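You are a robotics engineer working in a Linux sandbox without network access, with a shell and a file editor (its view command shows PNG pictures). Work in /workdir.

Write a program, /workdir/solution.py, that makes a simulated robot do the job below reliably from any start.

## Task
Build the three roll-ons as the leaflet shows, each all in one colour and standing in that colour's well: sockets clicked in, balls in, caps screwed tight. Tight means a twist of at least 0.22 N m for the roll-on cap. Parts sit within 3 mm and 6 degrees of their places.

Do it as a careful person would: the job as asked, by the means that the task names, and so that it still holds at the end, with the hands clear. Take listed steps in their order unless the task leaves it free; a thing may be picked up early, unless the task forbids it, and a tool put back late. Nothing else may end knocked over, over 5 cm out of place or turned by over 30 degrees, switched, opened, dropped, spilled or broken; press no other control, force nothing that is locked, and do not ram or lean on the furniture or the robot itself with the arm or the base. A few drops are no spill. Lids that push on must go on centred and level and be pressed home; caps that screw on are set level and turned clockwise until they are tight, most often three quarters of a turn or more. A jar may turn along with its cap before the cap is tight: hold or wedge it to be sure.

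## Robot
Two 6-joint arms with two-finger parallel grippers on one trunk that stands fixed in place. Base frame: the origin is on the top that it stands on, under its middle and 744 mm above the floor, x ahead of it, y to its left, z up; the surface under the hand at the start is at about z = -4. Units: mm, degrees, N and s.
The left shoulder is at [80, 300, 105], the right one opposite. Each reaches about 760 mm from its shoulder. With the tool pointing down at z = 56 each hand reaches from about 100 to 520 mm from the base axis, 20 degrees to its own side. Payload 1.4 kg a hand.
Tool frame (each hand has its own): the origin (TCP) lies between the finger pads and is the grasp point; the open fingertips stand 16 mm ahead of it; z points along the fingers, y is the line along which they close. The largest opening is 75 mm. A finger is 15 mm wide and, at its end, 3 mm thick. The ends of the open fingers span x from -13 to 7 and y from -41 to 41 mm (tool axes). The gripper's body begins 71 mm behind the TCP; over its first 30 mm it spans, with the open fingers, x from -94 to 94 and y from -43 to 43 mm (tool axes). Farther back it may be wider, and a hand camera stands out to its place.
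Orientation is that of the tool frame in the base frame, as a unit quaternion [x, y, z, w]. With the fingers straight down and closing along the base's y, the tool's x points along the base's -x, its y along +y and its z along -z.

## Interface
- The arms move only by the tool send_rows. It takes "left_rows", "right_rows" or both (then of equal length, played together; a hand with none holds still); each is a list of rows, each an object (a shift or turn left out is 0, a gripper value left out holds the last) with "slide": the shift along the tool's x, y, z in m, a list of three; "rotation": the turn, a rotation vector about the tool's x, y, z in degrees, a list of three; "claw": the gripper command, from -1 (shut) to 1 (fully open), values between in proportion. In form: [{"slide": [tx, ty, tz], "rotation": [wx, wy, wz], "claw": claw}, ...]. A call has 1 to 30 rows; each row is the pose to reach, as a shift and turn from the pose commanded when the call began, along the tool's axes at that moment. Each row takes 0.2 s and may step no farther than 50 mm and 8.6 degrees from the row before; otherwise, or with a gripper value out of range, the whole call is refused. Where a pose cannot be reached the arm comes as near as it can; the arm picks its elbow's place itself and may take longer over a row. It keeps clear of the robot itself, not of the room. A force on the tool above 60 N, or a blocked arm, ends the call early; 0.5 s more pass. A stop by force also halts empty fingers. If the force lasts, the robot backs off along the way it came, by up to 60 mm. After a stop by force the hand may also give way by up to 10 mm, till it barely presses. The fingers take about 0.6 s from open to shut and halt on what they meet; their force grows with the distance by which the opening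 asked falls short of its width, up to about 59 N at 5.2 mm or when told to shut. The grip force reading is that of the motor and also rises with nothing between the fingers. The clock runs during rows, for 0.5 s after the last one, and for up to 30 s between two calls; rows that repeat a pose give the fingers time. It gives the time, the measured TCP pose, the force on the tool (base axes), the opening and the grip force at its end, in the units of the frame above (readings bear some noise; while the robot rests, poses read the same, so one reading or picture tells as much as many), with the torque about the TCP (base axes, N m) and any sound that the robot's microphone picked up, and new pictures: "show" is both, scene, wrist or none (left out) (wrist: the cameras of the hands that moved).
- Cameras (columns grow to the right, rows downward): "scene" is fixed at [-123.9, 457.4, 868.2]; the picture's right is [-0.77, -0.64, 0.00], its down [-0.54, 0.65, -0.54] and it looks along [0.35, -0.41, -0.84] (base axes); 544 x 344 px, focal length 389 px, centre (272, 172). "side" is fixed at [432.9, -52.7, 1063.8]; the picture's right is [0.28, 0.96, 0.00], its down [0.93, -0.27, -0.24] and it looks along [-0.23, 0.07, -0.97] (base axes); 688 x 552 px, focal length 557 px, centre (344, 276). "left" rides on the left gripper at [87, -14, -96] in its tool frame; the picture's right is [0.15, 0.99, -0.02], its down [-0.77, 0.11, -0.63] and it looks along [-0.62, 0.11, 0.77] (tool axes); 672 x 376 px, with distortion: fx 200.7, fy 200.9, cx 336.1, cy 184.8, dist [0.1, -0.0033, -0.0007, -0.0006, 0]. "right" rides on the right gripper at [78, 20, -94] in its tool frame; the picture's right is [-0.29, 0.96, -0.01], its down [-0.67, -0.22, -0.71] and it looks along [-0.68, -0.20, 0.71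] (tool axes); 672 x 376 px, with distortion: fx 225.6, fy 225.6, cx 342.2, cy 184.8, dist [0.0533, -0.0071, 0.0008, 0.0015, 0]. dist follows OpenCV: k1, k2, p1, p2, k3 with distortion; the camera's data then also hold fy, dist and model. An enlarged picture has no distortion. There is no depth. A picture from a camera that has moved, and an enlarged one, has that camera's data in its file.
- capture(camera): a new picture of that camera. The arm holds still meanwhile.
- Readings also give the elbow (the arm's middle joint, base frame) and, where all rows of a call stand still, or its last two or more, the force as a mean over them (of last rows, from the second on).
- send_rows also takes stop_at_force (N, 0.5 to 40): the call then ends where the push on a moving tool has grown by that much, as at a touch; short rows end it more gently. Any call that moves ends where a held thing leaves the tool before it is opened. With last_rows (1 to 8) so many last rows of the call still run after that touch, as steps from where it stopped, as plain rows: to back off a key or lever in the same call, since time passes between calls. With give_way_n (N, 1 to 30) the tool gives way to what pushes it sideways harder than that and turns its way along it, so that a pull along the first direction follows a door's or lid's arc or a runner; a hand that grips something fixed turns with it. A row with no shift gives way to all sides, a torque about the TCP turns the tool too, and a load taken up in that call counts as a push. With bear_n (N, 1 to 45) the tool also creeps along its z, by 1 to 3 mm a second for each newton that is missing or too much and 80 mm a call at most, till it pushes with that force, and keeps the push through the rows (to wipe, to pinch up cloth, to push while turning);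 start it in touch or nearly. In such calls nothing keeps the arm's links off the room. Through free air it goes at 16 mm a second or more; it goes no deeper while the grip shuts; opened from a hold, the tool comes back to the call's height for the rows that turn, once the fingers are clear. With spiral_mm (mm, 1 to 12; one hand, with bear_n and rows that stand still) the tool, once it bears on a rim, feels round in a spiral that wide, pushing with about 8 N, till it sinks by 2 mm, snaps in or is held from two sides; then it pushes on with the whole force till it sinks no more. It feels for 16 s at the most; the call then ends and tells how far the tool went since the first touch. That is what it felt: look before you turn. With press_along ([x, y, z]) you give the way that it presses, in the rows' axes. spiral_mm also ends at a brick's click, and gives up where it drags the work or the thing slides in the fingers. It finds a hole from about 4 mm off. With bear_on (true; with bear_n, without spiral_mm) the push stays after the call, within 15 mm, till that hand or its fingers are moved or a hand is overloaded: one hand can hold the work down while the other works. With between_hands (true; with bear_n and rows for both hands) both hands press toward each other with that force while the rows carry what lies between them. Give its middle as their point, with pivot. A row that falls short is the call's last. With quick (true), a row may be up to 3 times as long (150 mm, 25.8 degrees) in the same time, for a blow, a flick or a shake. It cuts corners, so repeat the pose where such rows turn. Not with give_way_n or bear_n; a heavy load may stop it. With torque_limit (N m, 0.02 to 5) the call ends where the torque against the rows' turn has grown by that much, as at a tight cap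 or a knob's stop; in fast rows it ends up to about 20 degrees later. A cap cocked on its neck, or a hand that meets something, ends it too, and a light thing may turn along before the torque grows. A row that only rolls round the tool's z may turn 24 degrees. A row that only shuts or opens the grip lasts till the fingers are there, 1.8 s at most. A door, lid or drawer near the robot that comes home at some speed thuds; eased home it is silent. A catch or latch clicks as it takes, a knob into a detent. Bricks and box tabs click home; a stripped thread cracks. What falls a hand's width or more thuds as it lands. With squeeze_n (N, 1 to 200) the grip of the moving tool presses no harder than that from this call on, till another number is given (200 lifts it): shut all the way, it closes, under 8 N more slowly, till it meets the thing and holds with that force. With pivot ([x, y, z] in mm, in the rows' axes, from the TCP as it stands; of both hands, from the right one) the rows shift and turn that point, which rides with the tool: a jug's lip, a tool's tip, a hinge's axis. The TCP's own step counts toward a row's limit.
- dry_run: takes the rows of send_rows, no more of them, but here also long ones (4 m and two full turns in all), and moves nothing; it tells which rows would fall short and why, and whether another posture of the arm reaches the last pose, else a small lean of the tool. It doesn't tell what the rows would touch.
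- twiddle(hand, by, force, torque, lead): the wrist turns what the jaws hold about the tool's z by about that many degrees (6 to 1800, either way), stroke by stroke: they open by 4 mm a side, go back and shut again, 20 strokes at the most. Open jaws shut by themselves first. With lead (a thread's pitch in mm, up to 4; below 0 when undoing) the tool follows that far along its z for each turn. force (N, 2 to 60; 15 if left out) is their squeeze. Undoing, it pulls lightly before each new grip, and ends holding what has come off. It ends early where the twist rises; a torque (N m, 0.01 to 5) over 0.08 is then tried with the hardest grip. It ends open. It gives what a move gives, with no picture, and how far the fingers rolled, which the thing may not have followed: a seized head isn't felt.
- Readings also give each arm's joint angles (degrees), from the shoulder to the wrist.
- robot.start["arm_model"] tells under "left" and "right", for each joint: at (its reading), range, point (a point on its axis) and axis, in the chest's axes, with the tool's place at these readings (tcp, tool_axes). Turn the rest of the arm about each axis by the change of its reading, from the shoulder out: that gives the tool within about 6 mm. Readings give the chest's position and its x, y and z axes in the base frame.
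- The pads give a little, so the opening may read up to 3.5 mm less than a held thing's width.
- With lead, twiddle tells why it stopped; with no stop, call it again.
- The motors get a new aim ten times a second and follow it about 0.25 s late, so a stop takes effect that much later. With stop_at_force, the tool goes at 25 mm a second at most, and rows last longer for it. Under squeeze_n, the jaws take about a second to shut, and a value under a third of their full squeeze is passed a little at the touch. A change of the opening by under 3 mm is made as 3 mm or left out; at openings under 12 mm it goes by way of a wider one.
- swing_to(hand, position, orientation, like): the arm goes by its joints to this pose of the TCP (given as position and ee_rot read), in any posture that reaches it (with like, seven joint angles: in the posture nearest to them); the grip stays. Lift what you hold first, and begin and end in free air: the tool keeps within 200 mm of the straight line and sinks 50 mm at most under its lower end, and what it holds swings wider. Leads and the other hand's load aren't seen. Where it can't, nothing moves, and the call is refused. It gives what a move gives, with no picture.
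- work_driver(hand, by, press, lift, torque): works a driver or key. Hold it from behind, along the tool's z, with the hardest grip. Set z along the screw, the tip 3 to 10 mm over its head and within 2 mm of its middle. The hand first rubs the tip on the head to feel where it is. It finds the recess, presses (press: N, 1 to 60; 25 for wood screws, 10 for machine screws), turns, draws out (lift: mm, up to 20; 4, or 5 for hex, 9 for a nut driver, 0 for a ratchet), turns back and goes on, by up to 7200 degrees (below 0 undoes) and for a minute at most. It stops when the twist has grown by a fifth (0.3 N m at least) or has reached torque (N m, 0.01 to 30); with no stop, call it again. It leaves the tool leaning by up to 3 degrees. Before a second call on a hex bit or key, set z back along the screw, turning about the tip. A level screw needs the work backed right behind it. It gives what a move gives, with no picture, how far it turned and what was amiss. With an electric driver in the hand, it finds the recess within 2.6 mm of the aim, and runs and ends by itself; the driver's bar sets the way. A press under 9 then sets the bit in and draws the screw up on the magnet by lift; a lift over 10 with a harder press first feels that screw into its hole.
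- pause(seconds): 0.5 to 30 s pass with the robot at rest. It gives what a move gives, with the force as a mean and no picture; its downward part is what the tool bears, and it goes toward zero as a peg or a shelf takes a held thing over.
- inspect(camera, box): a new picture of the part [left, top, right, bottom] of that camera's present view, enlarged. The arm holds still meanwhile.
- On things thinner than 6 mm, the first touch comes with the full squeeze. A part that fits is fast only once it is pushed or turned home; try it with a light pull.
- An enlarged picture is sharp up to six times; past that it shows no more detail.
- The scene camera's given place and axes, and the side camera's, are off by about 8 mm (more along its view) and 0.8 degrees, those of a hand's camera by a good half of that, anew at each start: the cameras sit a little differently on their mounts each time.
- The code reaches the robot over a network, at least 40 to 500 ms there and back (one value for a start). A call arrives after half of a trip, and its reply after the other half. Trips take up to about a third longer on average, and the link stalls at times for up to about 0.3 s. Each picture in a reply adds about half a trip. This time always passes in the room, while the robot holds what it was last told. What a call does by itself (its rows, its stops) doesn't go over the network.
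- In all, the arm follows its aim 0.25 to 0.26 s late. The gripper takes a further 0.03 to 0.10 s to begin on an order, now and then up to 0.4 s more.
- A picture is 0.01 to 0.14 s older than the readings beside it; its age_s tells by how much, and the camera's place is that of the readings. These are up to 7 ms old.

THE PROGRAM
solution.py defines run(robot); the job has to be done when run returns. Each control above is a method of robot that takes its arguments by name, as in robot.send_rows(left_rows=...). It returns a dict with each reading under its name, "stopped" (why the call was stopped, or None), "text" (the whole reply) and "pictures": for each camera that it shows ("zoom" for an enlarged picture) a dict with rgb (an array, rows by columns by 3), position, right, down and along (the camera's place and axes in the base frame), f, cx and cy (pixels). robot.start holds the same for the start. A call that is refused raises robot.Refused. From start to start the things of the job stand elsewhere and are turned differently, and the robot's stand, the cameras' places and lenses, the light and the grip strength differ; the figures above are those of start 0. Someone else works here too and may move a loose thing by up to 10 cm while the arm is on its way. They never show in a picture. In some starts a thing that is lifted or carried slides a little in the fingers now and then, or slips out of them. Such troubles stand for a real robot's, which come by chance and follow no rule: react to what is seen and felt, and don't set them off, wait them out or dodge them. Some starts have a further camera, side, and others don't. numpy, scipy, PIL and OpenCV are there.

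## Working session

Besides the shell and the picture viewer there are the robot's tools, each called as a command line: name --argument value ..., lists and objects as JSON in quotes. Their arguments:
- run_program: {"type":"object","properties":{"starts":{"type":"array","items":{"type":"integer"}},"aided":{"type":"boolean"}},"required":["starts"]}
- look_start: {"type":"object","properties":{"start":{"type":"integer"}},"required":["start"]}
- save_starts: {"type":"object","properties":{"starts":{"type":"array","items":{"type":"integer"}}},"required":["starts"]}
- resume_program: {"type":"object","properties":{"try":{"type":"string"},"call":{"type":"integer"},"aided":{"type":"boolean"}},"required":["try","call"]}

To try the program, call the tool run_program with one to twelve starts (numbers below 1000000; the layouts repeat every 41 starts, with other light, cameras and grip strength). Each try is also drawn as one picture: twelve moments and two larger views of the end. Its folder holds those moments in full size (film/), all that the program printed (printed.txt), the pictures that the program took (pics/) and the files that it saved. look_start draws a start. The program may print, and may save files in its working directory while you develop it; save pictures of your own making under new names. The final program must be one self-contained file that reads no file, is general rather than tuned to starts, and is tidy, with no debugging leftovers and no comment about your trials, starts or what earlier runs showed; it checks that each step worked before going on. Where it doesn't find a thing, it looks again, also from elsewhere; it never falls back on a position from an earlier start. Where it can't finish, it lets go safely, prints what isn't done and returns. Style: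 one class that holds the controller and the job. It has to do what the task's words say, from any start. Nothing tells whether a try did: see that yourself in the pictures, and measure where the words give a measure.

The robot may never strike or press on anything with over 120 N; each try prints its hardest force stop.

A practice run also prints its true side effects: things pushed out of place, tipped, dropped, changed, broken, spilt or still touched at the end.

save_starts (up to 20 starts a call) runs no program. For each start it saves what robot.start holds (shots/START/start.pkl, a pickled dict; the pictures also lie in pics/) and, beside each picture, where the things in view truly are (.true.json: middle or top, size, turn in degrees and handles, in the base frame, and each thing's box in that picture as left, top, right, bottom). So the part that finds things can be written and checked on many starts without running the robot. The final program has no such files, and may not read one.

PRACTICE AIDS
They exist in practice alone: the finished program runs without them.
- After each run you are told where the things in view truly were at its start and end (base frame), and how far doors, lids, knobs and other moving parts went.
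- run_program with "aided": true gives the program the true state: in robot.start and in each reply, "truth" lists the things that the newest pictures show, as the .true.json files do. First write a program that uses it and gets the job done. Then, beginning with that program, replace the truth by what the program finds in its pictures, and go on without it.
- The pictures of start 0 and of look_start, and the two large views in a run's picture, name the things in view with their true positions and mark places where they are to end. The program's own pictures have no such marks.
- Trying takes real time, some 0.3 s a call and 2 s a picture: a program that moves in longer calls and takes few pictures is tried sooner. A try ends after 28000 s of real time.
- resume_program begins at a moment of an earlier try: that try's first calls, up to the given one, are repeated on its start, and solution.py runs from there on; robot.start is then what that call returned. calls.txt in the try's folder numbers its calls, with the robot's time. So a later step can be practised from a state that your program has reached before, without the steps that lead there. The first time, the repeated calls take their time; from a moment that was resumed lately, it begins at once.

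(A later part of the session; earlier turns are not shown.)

View /workdir/tmp/a.png

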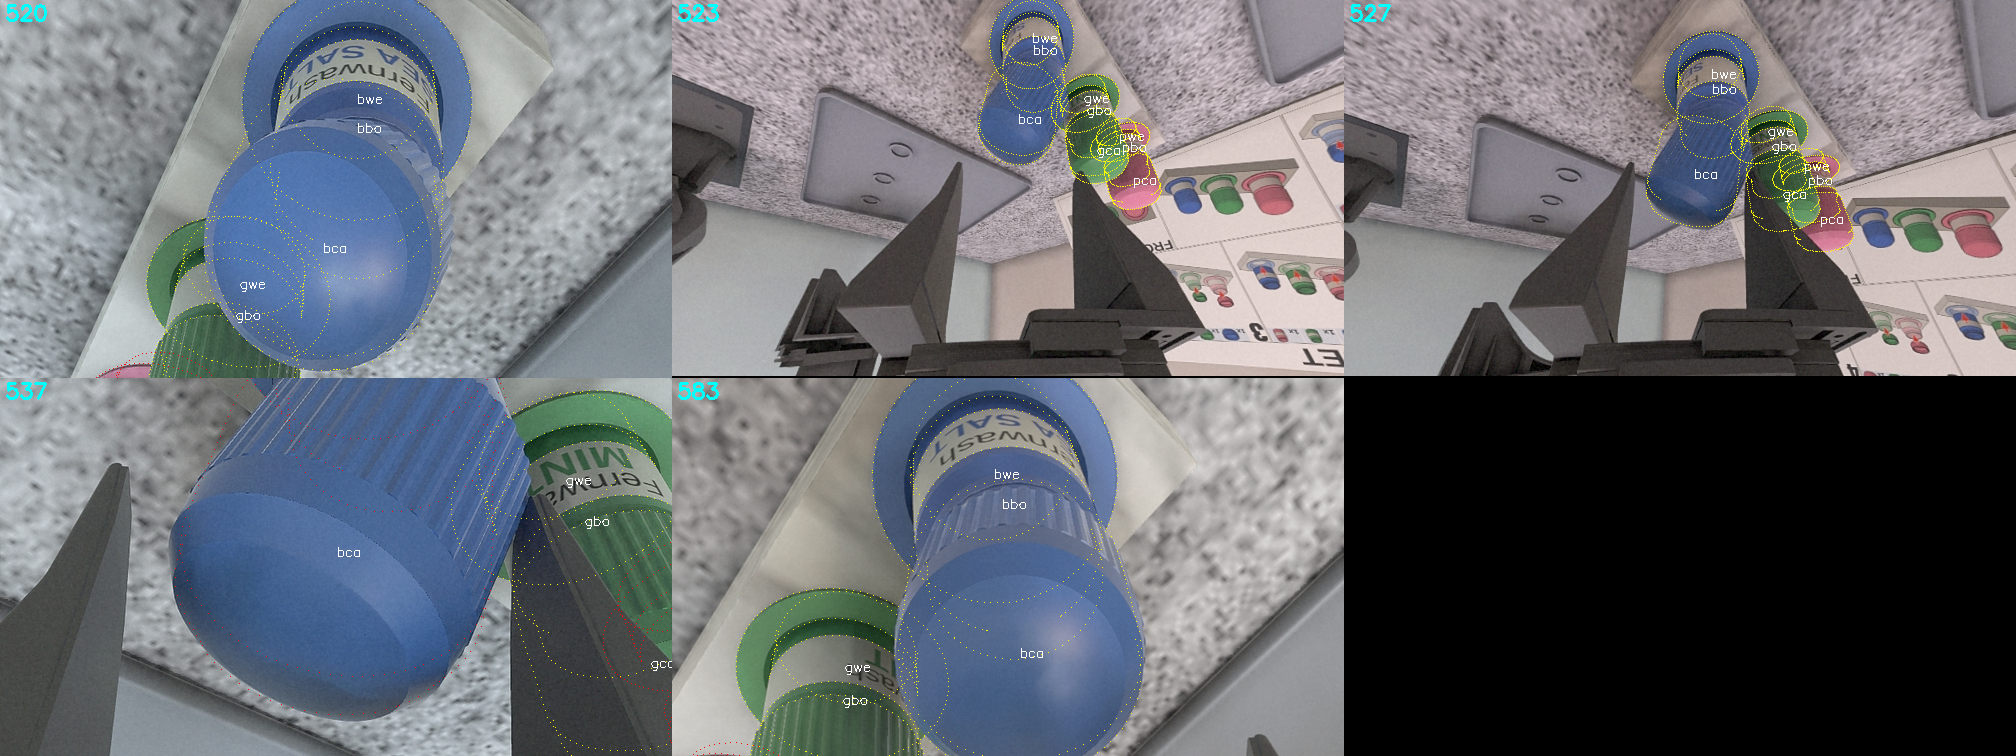

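```bash
cd /workdir && cat mk.sh && wc -l src/*.py && cat src/a_head.py src/b_arm.py
```

```text
#!/bin/bash
# mk.sh [main.py [run_start tag]]
cd /workdir/src; cat a_head.py b_arm.py c_see.py d_job.py e_run.py > ../core.py
if [ -n "$1" ]; then cat ../core.py dev.py $1 > ../solution.py; else cp ../core.py ../solution.py; fi
cat ../core.py dev.py > ../devcore.py
cd ..
if [ -n "$2" ]; then python3 - $2 $3 <<'P'
import sys,base64,zlib
from viz import *
sn=[s for s in getlog(sys.argv[1])[0] if s['k']=='mark' and sys.argv[2] in(s['tag'],str(s['n']))][-1]
open('solution.py','a').write('\nSTATE=%r\nN0=%d\n'%(base64.b64encode(zlib.compress(sn['state'])),sn['n']));print('resume at call',sn['n'])
P
fi
python3 -m py_compile solution.py
   200 src/a_head.py
   409 src/b_arm.py
   518 src/c_see.py
   661 src/d_job.py
    92 src/dev.py
     4 src/e_run.py
     2 src/m0.py
    22 src/m1.py
    12 src/m10.py
     3 src/m2.py
    31 src/m3.py
    27 src/m4.py
    26 src/m5.py
    25 src/m6.py
    33 src/m7.py
    15 src/m8.py
    20 src/m9.py
  2100 total
"""Builds three roll-ons in the leaflet's order: bottles, sockets, balls, caps.

The hand cameras match the parts' outlines to their known shapes. One Kalman filter holds the
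parts' places, their common size and each arm's error, so every picture also calibrates the arm.
The arms are driven joint by joint, with offsets for friction and for the force that is wanted.
Lengths are in mm, angles in radians, forces in N and torques in N m.
"""
from collections import Counter
from itertools import product
from types import SimpleNamespace as Record

import cv2
import numpy as np
from numpy.linalg import inv, norm
from scipy.spatial.transform import Rotation

DEG = np.pi / 180
UP = np.array([0.0, 0.0, 1.0])
JOINTS = [0, 1, 3, 4, 5, 6]  # the joint readings that move
STIFFNESS = np.array([80.0, 80.0, 80.0, 10.0, 10.0, 10.0])  # torque per angle of each joint
DRAG = np.array([0.25, 0.7, 0.6, 0.5, 0.35, 0.45]) * DEG  # by which friction holds each one back
COLOURS = ("pink", "green", "blue")
TRAY_FLOOR = 4.3  # height over the table
PITCH = 4.0  # of a cap's thread
FIRM, TIGHT = 0.3, 0.47  # twists that the pads always bear, and that only the thread's end gives
TRIES = 10  # for each step of the job
BEST_MERIT = 34  # that a grip can score
ROLLS = np.arange(105, -106, -15) * DEG  # of the grips that are compared

# An arm's survey postures: outward bearing and distance from its base, lean and roll (degrees).
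LOOKOUTS = ((0, 190, 0, 0), (0, 300, 0, 0), (-10, 270, 0, -65), (-42, 300, 0, 0), (-35, 300, 0, 70),
            (-25, 260, 25, 45), (-42, 290, 28, 0))

# Half sections at size 1: radius, height, and whether the face up to the next corner is coloured.
SHAPES = {
    "well": np.array([(39, 27.2, 0), (33.8, 27.2, 1), (33.8, 29, 1), (25.3, 29, 1),
                      (23.85, 27.5, 1), (23.85, 8.4, 0), (0, 8.4, 0)]),
    "bottle": np.array([(0, 0, 1), (22.6, 0, 1), (23.2, 0.5, 1), (23.5, 26, 0), (23.5, 49.5, 1),
                        (23.25, 52.8, 1), (20.8, 56.9, 1), (20.7, 69, 1), (20.4, 69.4, 1),
                        (0, 69.4, 1)]),
    "socket": np.array([(11.9, 0, 1), (16.2, 0, 1), (16.85, 0.65, 1), (16.85, 8.2, 1),
                        (20.35, 8.2, 1), (20.55, 24.8, 1), (20.1, 25.3, 1), (17.6, 25.3, 1),
                        (17.6, 17.5, 1), (11.9, 11, 1), (11.9, 0, 1), (12, 0, 1)]),
    "ball": np.array([(17 * np.sin(a), 17 - 17 * np.cos(a), 1) for a in np.linspace(0, np.pi, 17)]),
    "cap": np.array([(0, 0, 1), (24.9, 0, 1), (24.8, 31.8, 1), (23.8, 32.4, 1), (23.65, 38.7, 1),
                     (19.5, 44.4, 1), (11, 47.5, 1), (0, 48, 1)]),
}
RADIUS = {kind: shape[shape[:, 2] > 0, 0].max() for kind, shape in SHAPES.items()}
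HEIGHT = {kind: shape[:, 1].max() for kind, shape in SHAPES.items()}

# For each part: what takes it; the height of its foot there when home, when loosely set and when
# just clear; how well it must be centred, and how much too high it may look when home; the height
# at which it is gripped, how far ahead of the TCP that is, and the squeeze; the hardest push and
# the turn that it gets in that grip.
FITS = {
    "bottle": Record(on="well", seat=8.8, rest=8.8, mouth=29.0, within=0.9, proud=2.4,
                     grip=43.0, ahead=4.0, squeeze=40, push=0, sweep=0),
    "socket": Record(on="bottle", seat=61.3, rest=67.0, mouth=69.4, within=0.7, proud=1.8,
                     grip=19.0, ahead=9.0, squeeze=55, push=54, sweep=0),
    "ball": Record(on="socket", seat=5.0, rest=10.2, mouth=25.0, within=1.5, proud=1.5,
                   grip=17.0, ahead=10.0, squeeze=20, push=0, sweep=0),
    "cap": Record(on="bottle", seat=57.0, rest=64.7, mouth=87.0, within=0.9, proud=0.9,
                  grip=29.0, ahead=4.0, squeeze=40, push=12, sweep=60 * DEG),
}


def unit(v):
    return v / np.maximum(norm(v, axis=-1, keepdims=True), 1e-12)


def turn(vector):
    return cv2.Rodrigues(np.array(vector, float))[0]


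def turn_vector(matrix):
    return Rotation.from_matrix(matrix).as_rotvec()


def turn_between(a, b):
    """The smallest turn that takes the unit vector a to b."""
    axis = np.cross(a, b)
    return turn(unit(axis) * np.arctan2(norm(axis), a @ b))


def pose(rotation=np.eye(3), place=(0, 0, 0)):
    out = np.eye(4)
    out[:3, :3], out[:3, 3] = rotation, place
    return out


def raised(frame, height):
    return pose(place=UP * height) @ frame


def backed(tool, distance):
    return tool @ pose(place=-UP * distance)


def screwed(tool, frame, angle, lead):
    """A pose turned about a frame's z, and moved along it by lead for each turn."""
    return frame @ pose(turn(UP * angle), UP * lead * angle / (2 * np.pi)) @ inv(frame) @ tool


def carry(frame, points):
    return np.asarray(points) @ frame[:3, :3].T + frame[:3, 3]


def screws(axes, points):
    """Columns of (shift at the origin, turn) for unit turns about the given lines."""
    return np.vstack([np.cross(points, axes).T, axes.T])


def misses(sights, planes):
    """The angles by which lines of sight miss planes, and their change with the lines' ends."""
    far = norm(sights, axis=1, keepdims=True)
    angles = (sights * planes).sum(1, keepdims=True) / far
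    return angles[:, 0], (planes - angles * sights / far) / far


def revolve(section, angles):
    radius, height = np.transpose(section)
    return np.c_[radius * np.cos(angles), radius * np.sin(angles), height + 0 * angles]


def outline(shape, eye, step):
    """Points, tangents and outward directions where a shape's colour ends, seen from eye."""
    edges = np.diff(shape[:, :2], axis=0)
    along = unit(edges)
    normal = np.c_[along[:, 1], -along[:, 0]]
    off, bearing = max(np.hypot(eye[0], eye[1]), 1e-6), np.arctan2(eye[1], eye[0])
    found = []
    for j, (radius, height, coloured) in enumerate(shape[:-1]):
        count = int(round(norm(edges[j]) / step))
        if coloured and count and normal[j, 0] > 1e-3:
            limb = (radius - normal[j, 1] * (eye[2] - height) / normal[j, 0]) / off
            if abs(limb) < 1:
                section = shape[j, :2] + np.outer((np.arange(count) + 0.5) / count, edges[j])
                for side in (-1, 1):
                    angles = np.full(count, bearing + side * np.arccos(limb))
                    found.append([revolve(v, angles) for v in (section, along[j], normal[j])])
        if j == 0:
            continue
        angles = np.arange(0, 2 * np.pi, step / radius)
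        before, after = (n[0] * (off * np.cos(angles - bearing) - radius) + n[1] * (eye[2] - height)
                         > 0 for n in normal[j - 1:j + 1])
        if coloured != shape[j - 1, 2]:
            angles, outward = angles[before & after], -along[j - 1] if coloured else along[j]
        elif coloured and along[j - 1] @ normal[j] > 0:
            angles, outward = angles[before != after], normal[j - 1] + normal[j]
        else:
            continue
        found.append([revolve(shape[j, :2], angles), revolve((1, 0), angles + np.pi / 2),
                      revolve(outward, angles)])
    return [np.vstack(column) for column in zip(*found)]


def is_glossy(kind, heights, eye, slope=0.85):
    """Which points of an outline lose their colour: a cap's top, seen from under some slope."""
    is_low = eye[2] - HEIGHT[kind] < slope * np.hypot(eye[0], eye[1])
    return (heights >= 43) & (kind == "cap" and is_low)


def is_unclear(kind, heights, eye, pixel):
    """Which points of an outline show no edge. From afar a bottle's lettering blurs into the band
    below it, and from the side a cap's top mirrors what is behind it."""
    if kind == "bottle":
        return (heights == 26) & (pixel > 0.5)
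    return is_glossy(kind, heights, eye, 0.55)


def first_hit(shape, eye, rays):
    """For each ray, the distance to a shape and whether the face that it meets is coloured."""
    (r0, z0, coloured), (r1, z1, _) = shape[:-1].T[:, :, None], shape[1:].T[:, :, None]
    z1 = np.where(z1 == z0, z0 + 0.02, z1)
    slope = (r1 - r0) / (z1 - z0)
    radius = r0 + slope * (eye[2] - z0)
    a = (rays[:, :2] ** 2).sum(1) - (slope * rays[:, 2]) ** 2
    b = rays[:, :2] @ eye[:2] - radius * slope * rays[:, 2]
    with np.errstate(all="ignore"):
        root = np.sqrt(b * b - a * (eye[:2] @ eye[:2] - radius ** 2))
        far = np.array([-b - root, -b + root]) / a
        height = eye[2] + far * rays[:, 2]
        far = np.where((far > 0) & ((height - z0) * (height - z1) <= 0), far, np.inf).min(0)
    return far.min(0), coloured[far.argmin(0), 0] > 0


def hand_blocks(opening):
    """The fingers and the gripper's body as blocks of eight corners in the tool frame."""
    levels = [(16, -6, 5, 3), (0, -19, 7, 8), (-20, -38, 8, 15), (-44, -68, 9, 25),
              (-55, -94, 10, 27), (-71, -94, 10, 27)]
    blocks = []
    for side in (-1, 1):
        rings = [[(x, side * (opening / 2 + y), z) for x in (back, front) for y in (0, thick)]
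                 for z, back, front, thick in levels]
        blocks += [a + b for a, b in zip(rings, rings[1:])]
    for xs, half, zs in (((-94, 10), 46, (-62, -100)), ((-78, -12), 33, (-100, -170))):
        blocks.append([(x, y, z) for z in zs for x in xs for y in (-half, half)])
    return np.array(blocks, float)


class RollOnJob:
    """Controller and job. A step that goes wrong raises RuntimeError and is tried again."""

    def __init__(self, robot):
        self.robot = robot
        self.state, self.cover = np.zeros(0), np.zeros((0, 0))
        self.size_at = self.unknowns([0.07], [0.94])[0]
        self.table_at = self.unknowns([6.0], [-4.0])[0]
        self.arms = [self.make_arm(name) for name in ("left", "right")]
        self.parts = [self.make_part(kind, "white" if kind == "ball" else colour)
                      for kind in SHAPES for colour in COLOURS]
        self.heard, self.vacant = "", []
        self.read(robot.start)
        for arm in self.arms:
            arm.aim = self.forward(arm, arm.q)[0]
            arm.view = self.make_view(robot.start["pictures"][arm.name])
            arm.mount = inv(arm.aim) @ arm.view.pose
            tool, moves = self.frame(arm)
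            rows = moves[:3] + np.cross(moves[3:].T, tool[:3, 3]).T
            self.state, self.cover = self.weigh(self.state, rows / 5, np.zeros(3))

    # ---- What is known about the arms and the parts ----

    def unknowns(self, spreads, values=0.0):
        """Adds unknowns to the filter and returns their indices."""
        count, new = len(self.state), len(spreads)
        self.state = np.r_[self.state, np.zeros(new) + values]
        self.cover = np.diag(np.r_[np.diag(self.cover), np.square(spreads)])
        return count + np.arange(new)

    def forget(self, at, spreads, values=0.0):
        self.state[at] = values
        self.cover[at, :] = self.cover[:, at] = 0
        self.doubt(at, spreads)

    def doubt(self, at, spreads):
        self.cover[at, at] += np.square(spreads)

    def weigh(self, prior, rows, errors):
        """One step of the iterated filter, for errors and their rows in units of their noise."""
        weight = rows.T @ rows
        cover = np.linalg.solve(np.eye(len(prior)) + self.cover @ weight, self.cover)
        cover = (cover + cover.T) / 2
        return prior + cover @ (weight @ (self.state - prior) - rows.T @ errors), cover

    def pin(self, at, noise, values=0.0):
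        """Weighs in that some unknowns have the given values."""
        rows = np.eye(len(self.state))[at] / np.c_[noise]
        self.state, self.cover = self.weigh(self.state, rows, (self.state[at] - values) / noise)

    @property
    def size(self):
        return self.state[self.size_at]

    @property
    def table(self):
        return self.state[self.table_at]

    def make_arm(self, name):
        model, chest = self.robot.start["arm_model"][name], self.robot.start["chest position"]
        axes = Rotation.from_matrix(np.transpose(model["tool_axes"])).as_matrix()
        arm = Record(name=name, zero=np.array(model["at"])[JOINTS] * DEG,
                     limits=np.array(model["range"])[JOINTS].T * DEG,
                     points=np.array(model["point"])[JOINTS] + chest,
                     axes=unit(np.array(model["axis"])[JOINTS]),
                     tool=pose(axes, np.add(model["tcp"], chest)),
                     bias=np.zeros(6), drag=DRAG.copy(), way=np.zeros(6), play=np.zeros(6))
        square = np.array([0, 20, 80, 80, 90, 0]) * DEG
        arm.tool, arm.axes, arm.points = self.forward(arm, square)
        arm.zero = square
        arm.side = np.sign(arm.points[0, 1])
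        arm.speckles, arm.wall = [], np.array([0, arm.side, 0, np.inf])
        arm.base_at = self.unknowns([15, 15, 8, 0.8 * DEG, 0.8 * DEG, 0])
        # Each joint's error: constant, by weight, by angle and by the side of its play.
        arm.joints_at = self.unknowns(DEG * np.r_[0.6, 1, 1, 4, 3, 4, 0, 0.2, 0.3, 0.5, 0.5, 0.3,
                                                  [0.4] * 6, [0.12] * 6]).reshape(4, 6)
        arm.rest_at = self.unknowns([0] * 6)
        arm.mount_at = self.unknowns([4, 4, 7] + [0.5 * DEG] * 3)
        return arm

    def make_part(self, kind, colour):
        """A part is on nothing (not found), on "table", on an arm or on another part."""
        return Record(kind=kind, colour=colour, number=len(self.state), on=None, lie=np.eye(3),
                      seen=False, first_eye=None, last_place=None, plan=None, threaded=False,
                      home=False, tried=Counter(), at=self.unknowns([0] * 6))

    def part(self, kind, colour):
        return next(p for p in self.parts if p.kind == kind and p.colour == colour)

    def wells(self):
        return [p for p in self.parts if p.kind == "well" and p.on]

    def held(self, arm):
        return next((p for p in self.parts if p.on is arm), None)

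    def stack(self, part):
        """A part and all that sits on it, but for what a cap covers."""
        above = [p for p in self.parts if p.on is part]
        return [part] + (self.stack(above[-1]) if above else [])

    def placed(self, *bases):
        """The parts on the table and in the hands, or on some of these."""
< truncated lines 336-347 >
...oves with the unknowns."""
        if thing not in self.arms:
            frame, moves = self.shifted(*self.seat(thing.kind, thing.on), thing.at)
            return frame @ pose(thing.lie), moves
        q = thing.q if q is None else q
        tool, axes, points = self.forward(thing, q)
        middles = np.array([points[0], (points[1] + points[2]) / 2, (points[2] + points[3]) / 2,
                            points[4], points[5], carry(tool, (-40, 0, -100))])
        weights = np.triu(np.tile([0, 14, 10, 4.5, 4, 7], (6, 1))) / 1000
        levers = weights @ middles - weights.sum(1)[:, None] * points
        causes = np.array([np.ones(6), np.cross(levers, axes)[:, 2], q - thing.zero, thing.play])
        base, moves = self.shifted(pose(place=points[0]), np.zeros((6, len(self.state))),
                                   thing.base_at)
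        base = base @ pose(place=-points[0])
        tool, axes, points = self.forward(thing, q + (causes * self.state[thing.joints_at]).sum(0))
        moves[:, thing.joints_at] = screws(axes @ base[:3, :3].T,
                                           carry(base, points))[:, None] * causes
        return self.shifted(base @ tool, moves, thing.rest_at)

    def seat(self, kind, on):
        """The pose from which a part's place counts, and how it moves with the unknowns."""
        if on is None:
            raise RuntimeError(f"the place of a {kind} is not known")
        if on in self.arms:
            return self.frame(on)
        if on == "table":
            moves = np.zeros((6, len(self.state)))
            moves[2, self.table_at] = 1
            return pose(place=UP * self.table), moves
        frame, moves = self.frame(on)
        moves[:3, self.size_at] += frame[:3, 2] * FITS[kind].seat
        return frame @ pose(place=UP * FITS[kind].seat * self.size), moves

    def camera(self, arm, q=None):
        tool, moves = self.frame(arm, q)
        return self.shifted(tool @ arm.mount, moves, arm.mount_at)

    def where(self, thing, q=None):
        return self.frame(thing, q)[0]

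    def middle(self, part):
        return carry(self.where(part), UP * HEIGHT[part.kind] * self.size / 2)

    def put(self, part, on, frame, spreads, tilt):
        """Notes that a part is now on something else, at about the given pose."""
        if part.kind == "ball":
            centre = UP * RADIUS["ball"] * self.size
            frame, tilt = pose(place=carry(frame, centre) - centre), 0
            spreads = np.multiply(spreads, on not in self.parts)
        local = inv(self.seat(part.kind, on)[0]) @ frame
        part.on, part.lie = on, local[:3, :3]
        self.forget(part.at, np.r_[spreads, [tilt * DEG] * 3], np.r_[local[:3, 3], 0, 0, 0])

    def put_on(self, part, target, sunk=False):
        """Notes that a part now rests on what takes it, or has sunk into it."""
        fit, play = FITS[part.kind], 0.5 if part.kind == "cap" else 2
        height = 0 if sunk else (fit.rest - fit.seat) * self.size
        self.put(part, target, raised(self.seat(part.kind, target)[0], height), (play, play, 4),
                 2 * play)

    # ---- Kinematics ----

    @staticmethod
    def forward(arm, q):
        """The tool's pose and the joints' axes and points, as the motors have them."""
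        chain, axes, points = np.eye(4), [], []
        for axis, point, angle in zip(arm.axes, arm.points, q - arm.zero):
            axes.append(chain[:3, :3] @ axis)
            points.append(carry(chain, point))
            rotation = turn(axis * angle)
            chain = chain @ pose(rotation, point - rotation @ point)
        return chain @ arm.tool, np.array(axes), np.array(points)

    @staticmethod
    def backward(arm, goal):
        """The joint angles for a pose as the motors have it, or None if it is too far."""
        wrist = np.r_[arm.points[5, :2], arm.points[4, 2]]
        motion = goal @ inv(arm.tool)
        x, y, z = carry(motion, wrist) - arm.points[0]
        swing = np.arctan2(y, x)
        rest = turn(-swing * UP) @ motion[:3, :3]
        pitch, roll = np.arctan2(rest[0, 2], rest[2, 2]), np.arctan2(rest[1, 0], rest[1, 1])
        base, shoulder, elbow, fourth, wrist = (p[2] + 1j * p[0] for p in (*arm.points[:4], wrist))
        span = base + z + 1j * np.hypot(x, y) - (wrist - fourth) * np.exp(1j * pitch) - shoulder
        upper, fore = elbow - shoulder, fourth - elbow
        bend = (abs(span) ** 2 - abs(upper) ** 2 - abs(fore) ** 2) / (2 * abs(upper * fore))
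        if abs(bend) > 0.95:
            return None
        third = np.arccos(bend) - np.angle(fore / upper)
        second = np.angle(span / (upper + fore * np.exp(1j * third)))
        angles = [swing, second, third, pitch - second - third,
                  -np.arcsin(np.clip(rest[1, 2], -1, 1)), roll]
        return arm.zero + np.sign(arm.axes.sum(1)) * angles

    def solve(self, arm, goal, margin=1.5 * DEG, rounds=3):
        """The joint readings at which the tool truly has a pose, or None."""
        aim = goal
        q = self.backward(arm, aim)
        for _ in range(rounds):
            if q is not None:
                aim = aim @ inv(self.where(arm, q)) @ goal
                q = self.backward(arm, aim)
        if q is None or self.leeway(arm, q) < margin:
            return None
        return q

    @staticmethod
    def leeway(arm, q):
        """How far the joints are from their ends and the wrist from its dead point."""
        return min((q - arm.limits[0]).min(), (arm.limits[1] - q).min(),
                   72 * DEG - abs(q[4] - 90 * DEG))

    @staticmethod
    def bearing(arm, point):
        return np.arctan2(point[1] - arm.points[0, 1], point[0] - arm.points[0, 0])

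    def attitude(self, arm, point, lean, roll):
        """Fingers down, leant away from the arm's base, then turned about the vertical."""
        heading = turn(UP * (self.bearing(arm, point) + roll))
        return heading @ turn((0, -lean, 0)) @ np.diag([-1.0, 1.0, -1.0])

    def solve_near(self, arm, goal):
        """Like solve, but the tool leans outward and draws in as far as the reach demands."""
        heading = turn(UP * self.bearing(arm, goal[:3, 3]))
        for step in range(60):
            lean = turn(-heading[:, 1] * min(step, 25) * 2 * DEG)
            place = goal[:3, 3] - heading[:, 0] * max(step - 10, 0) * 4
            q = self.solve(arm, pose(lean @ goal[:3, :3], place), rounds=2)
            if q is not None:
                return q
        raise RuntimeError("a pose is out of reach")

    # ---- Moving ----

    def read(self, reply):
        self.heard += reply["text"]
        for arm in self.arms:
            q = np.array(reply[arm.name + "_joint angles"])[JOINTS] * DEG
            tool, axes, points = self.forward(arm, q)
            rows = np.cross(axes, tool[:3, 3] - points).T
            arm.q = q + rows.T @ np.linalg.solve(rows @ rows.T + 200 ** 2 * np.eye(3),
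                                                 reply[arm.name + "_position"] - tool[:3, 3])
            arm.opening = reply[arm.name + "_grip_width"]
            arm.force = np.array(reply[arm.name + "_ft_force"])
            arm.torque = np.array(reply[arm.name + "_torque"])

    def anchor(self, arm):
        """Sets the commanded pose, from which all rows count, to where the tool is."""
        arm.aim_q = np.clip(arm.q, arm.limits[0] + DEG, arm.limits[1] - DEG)
        arm.aim = self.forward(arm, arm.aim_q)[0]
        try:
            self.read(self.robot.swing_to(
                hand=arm.name, position=arm.aim[:3, 3].tolist(),
                orientation=Rotation.from_matrix(arm.aim[:3, :3]).as_quat().tolist(),
                like=np.insert(arm.q / DEG, 2, 0).tolist()))
        except self.robot.Refused:
            pass

    def divide(self, arm, path, step, angle):
        """The joint path after its first entry, in pieces of at most step and angle."""
        tools, out = [self.forward(arm, q)[0] for q in path], []
        for a, b, here, there in zip(path, path[1:], tools, tools[1:]):
            motion = inv(here) @ there
            count = max(norm(motion[:3, 3]) / step, norm(turn_vector(motion[:3, :3])) / angle,
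                        np.abs(b - a).max() / (1.3 * angle))
            out += list(np.linspace(a, b, int(count) + 2)[1:])
        return out

    def command(self, arm, aims, opening=None, **options):
        """Sends the motors through the given joint aims."""
        aims = [np.clip(q, arm.limits[0] + 0.5 * DEG, arm.limits[1] - 0.5 * DEG) for q in aims]
        aims = self.divide(arm, [arm.aim_q] + aims, 42, 7.5 * DEG)
        grip = {} if opening is None else {"claw": float(np.clip(opening / 37.5 - 1, -1, 1))}
        for first in range(0, len(aims), 30):
            rows, origin = [], inv(arm.aim)
            for q in aims[first:first + 30]:
                motion = origin @ self.forward(arm, q)[0]
                rows.append({"slide": (motion[:3, 3] / 1000).tolist(),
                             "rotation": (turn_vector(motion[:3, :3]) / DEG).tolist(), **grip})
            reply = self.robot.send_rows(**{arm.name + "_rows": rows}, **options)
            self.read(reply)
            arm.aim_q, arm.aim = q, self.forward(arm, q)[0]
            if reply["stopped"] or "out of reach" in reply["text"]:
                self.anchor(arm)
                raise RuntimeError(reply["stopped"] or "the arm fell short")

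    def follow(self, arm, path, free=True, load=None, **options):
        """Moves along a joint path, leading each joint by its friction, which free moves teach.
        A load is a point and the force to exert there."""
        start = last = arm.q
        aims = []
        for q in self.divide(arm, [start] + list(path), 32, 6 * DEG):
            arm.way = np.clip(arm.way + (q - last) / (0.05 * DEG), -1, 1)
            offsets = self.push(arm, q, *load) if load else 0
            aims.append(q + arm.bias + arm.way * arm.drag + offsets)
            last = q
        self.command(arm, aims + aims[-1:], **options)
        far = np.abs(last - start) > 2 * DEG
        arm.play = np.where(far, arm.way, np.clip(arm.play + (arm.q - start) / (0.2 * DEG), -1, 1))
        if free:
            short = np.clip(last - arm.q, -DEG, DEG)
            if far.any():
                arm.bias += 0.8 * short
                arm.drag += 0.1 * arm.way * short + 0.1 * (DRAG - arm.drag)
            else:
                arm.bias += 0.4 * short
                arm.drag += 0.4 * arm.way * short
            arm.bias = np.clip(arm.bias, -2.5 * DEG, 2.5 * DEG)
            arm.drag = np.clip(arm.drag, 0.3 * DRAG, 2.2 * DRAG)

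    def line(self, arm, goal, piece=10):
        """The joint path that takes the tool straight to a pose."""
        here = self.where(arm)
        shift, swing = goal[:3, 3] - here[:3, 3], turn_vector(goal[:3, :3] @ here[:3, :3].T)
        count = int(max(norm(shift) / piece, norm(swing) / (5.5 * DEG)))
        return [self.solve_near(arm, pose(turn(swing * t) @ here[:3, :3], here[:3, 3] + shift * t))
                for t in np.linspace(0, 1, count + 2)[1:]]

    def settle(self, arm, goal, within, tries=3):
        """Corrects the tool's pose till it is near enough; says whether it is."""
        for left in range(tries, -1, -1):
            here = self.where(arm)
            off = norm((goal[:3, 3] - here[:3, 3]) * (1, 1, 0.5))
            if off < within and norm(turn_vector(goal[:3, :3] @ here[:3, :3].T)) < DEG:
                return True
            if left:
                self.follow(arm, self.line(arm, goal))
        return False

    def grip(self, arm, opening, **options):
        self.command(arm, [arm.aim_q] * 2, opening, **options)

    def relax(self, arm):
        """Lets the arm stop pushing on whatever it touches."""
        arm.way = np.zeros(6)
        self.attempt(self.command, arm, list(np.linspace(arm.aim_q, arm.q + arm.bias, 4)[1:]))

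    def gap_to(self, plane, arm, q):
        """The room between a plane (normal and offset) and an arm's hand, wrist and elbow."""
        tool, (read, _, points) = self.where(arm, q), self.forward(arm, q)
        hand = carry(tool, self.hand_points(arm, 70)) @ plane[:3]
        joints = carry(tool @ inv(read), points[2:]) @ plane[:3] + 55
        return plane[3] - max(hand.max(), joints.max())

    def shun_wall(self, arm, q):
        """The joint angles q, swung inward as far as the wall demands."""
        for _ in range(40):
            if self.gap_to(arm.wall, arm, q) > 20:
                break
            q = q - np.eye(6)[0] * arm.side * arm.axes[0, 2] * 2 * DEG
        return q

    def climb(self, arm, q, floor):
        """The joint path from q straight up till the hand and its load are above a height."""
        tool, body, path = self.where(arm, q), self.hand_points(arm, 75, self.held(arm)), [q]
        for height in range(12, 240, 12):
            if carry(self.where(arm, path[-1]), body)[:, 2].min() >= floor:
                break
            path.append(self.solve_near(arm, raised(tool, height)))
        return path[:-1:2] + path[-1:]

    def travel(self, arm, q, opening=None):
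        """Goes up, across above all the parts, and down to the joint angles q."""
        tops = [self.middle(p)[2] + HEIGHT[p.kind] * self.size / 2 for p in self.placed("table")]
        floor = max(tops + [self.table + 78]) + 14
        body = self.hand_points(arm, 75, self.held(arm))
        for more in (0, 10, 20, 40):
            out, back = self.climb(arm, arm.q, floor + more), self.climb(arm, q, floor + more)
            count = int(np.abs(back[-1] - out[-1]).max() / (7.5 * DEG)) + 2
            across = [self.shun_wall(arm, mid)
                      for mid in np.linspace(out[-1], back[-1], count)[1:-1]]
            if all(carry(self.where(arm, mid), body)[:, 2].min() > floor - 4 for mid in across):
                break
        if opening is not None and abs(opening - arm.opening) > 3:
            if len(out) > 1:
                self.follow(arm, out[1:])
            out = []
            self.grip(arm, opening)
        self.follow(arm, out[1:] + across + back[::-1])

    def park(self, arm, *parts):
        """Draws an arm back and turns it away from the holder and from the given parts."""
        away = 0
        for point in map(self.middle, (*self.wells(), *parts)):
            berth = max(45 * DEG, 280 / norm((point - arm.points[0])[:2]))
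            away = max(away, arm.side * self.bearing(arm, point) + berth)
        q = self.lookout(arm, arm.side * away, 165)
        if np.abs(q - arm.q).max() > 8 * DEG:
            self.travel(arm, q)

    def lookout(self, arm, bearing, distance, lean=0.0, roll=0.0, height=155):
        heading = turn(UP * np.clip(bearing, -70 * DEG, 70 * DEG))
        place = np.r_[arm.points[0, :2], self.table] + heading @ (distance, 0, height)
        goal = pose(self.attitude(arm, place, lean, roll), place)
        return self.shun_wall(arm, self.solve_near(arm, goal))
```

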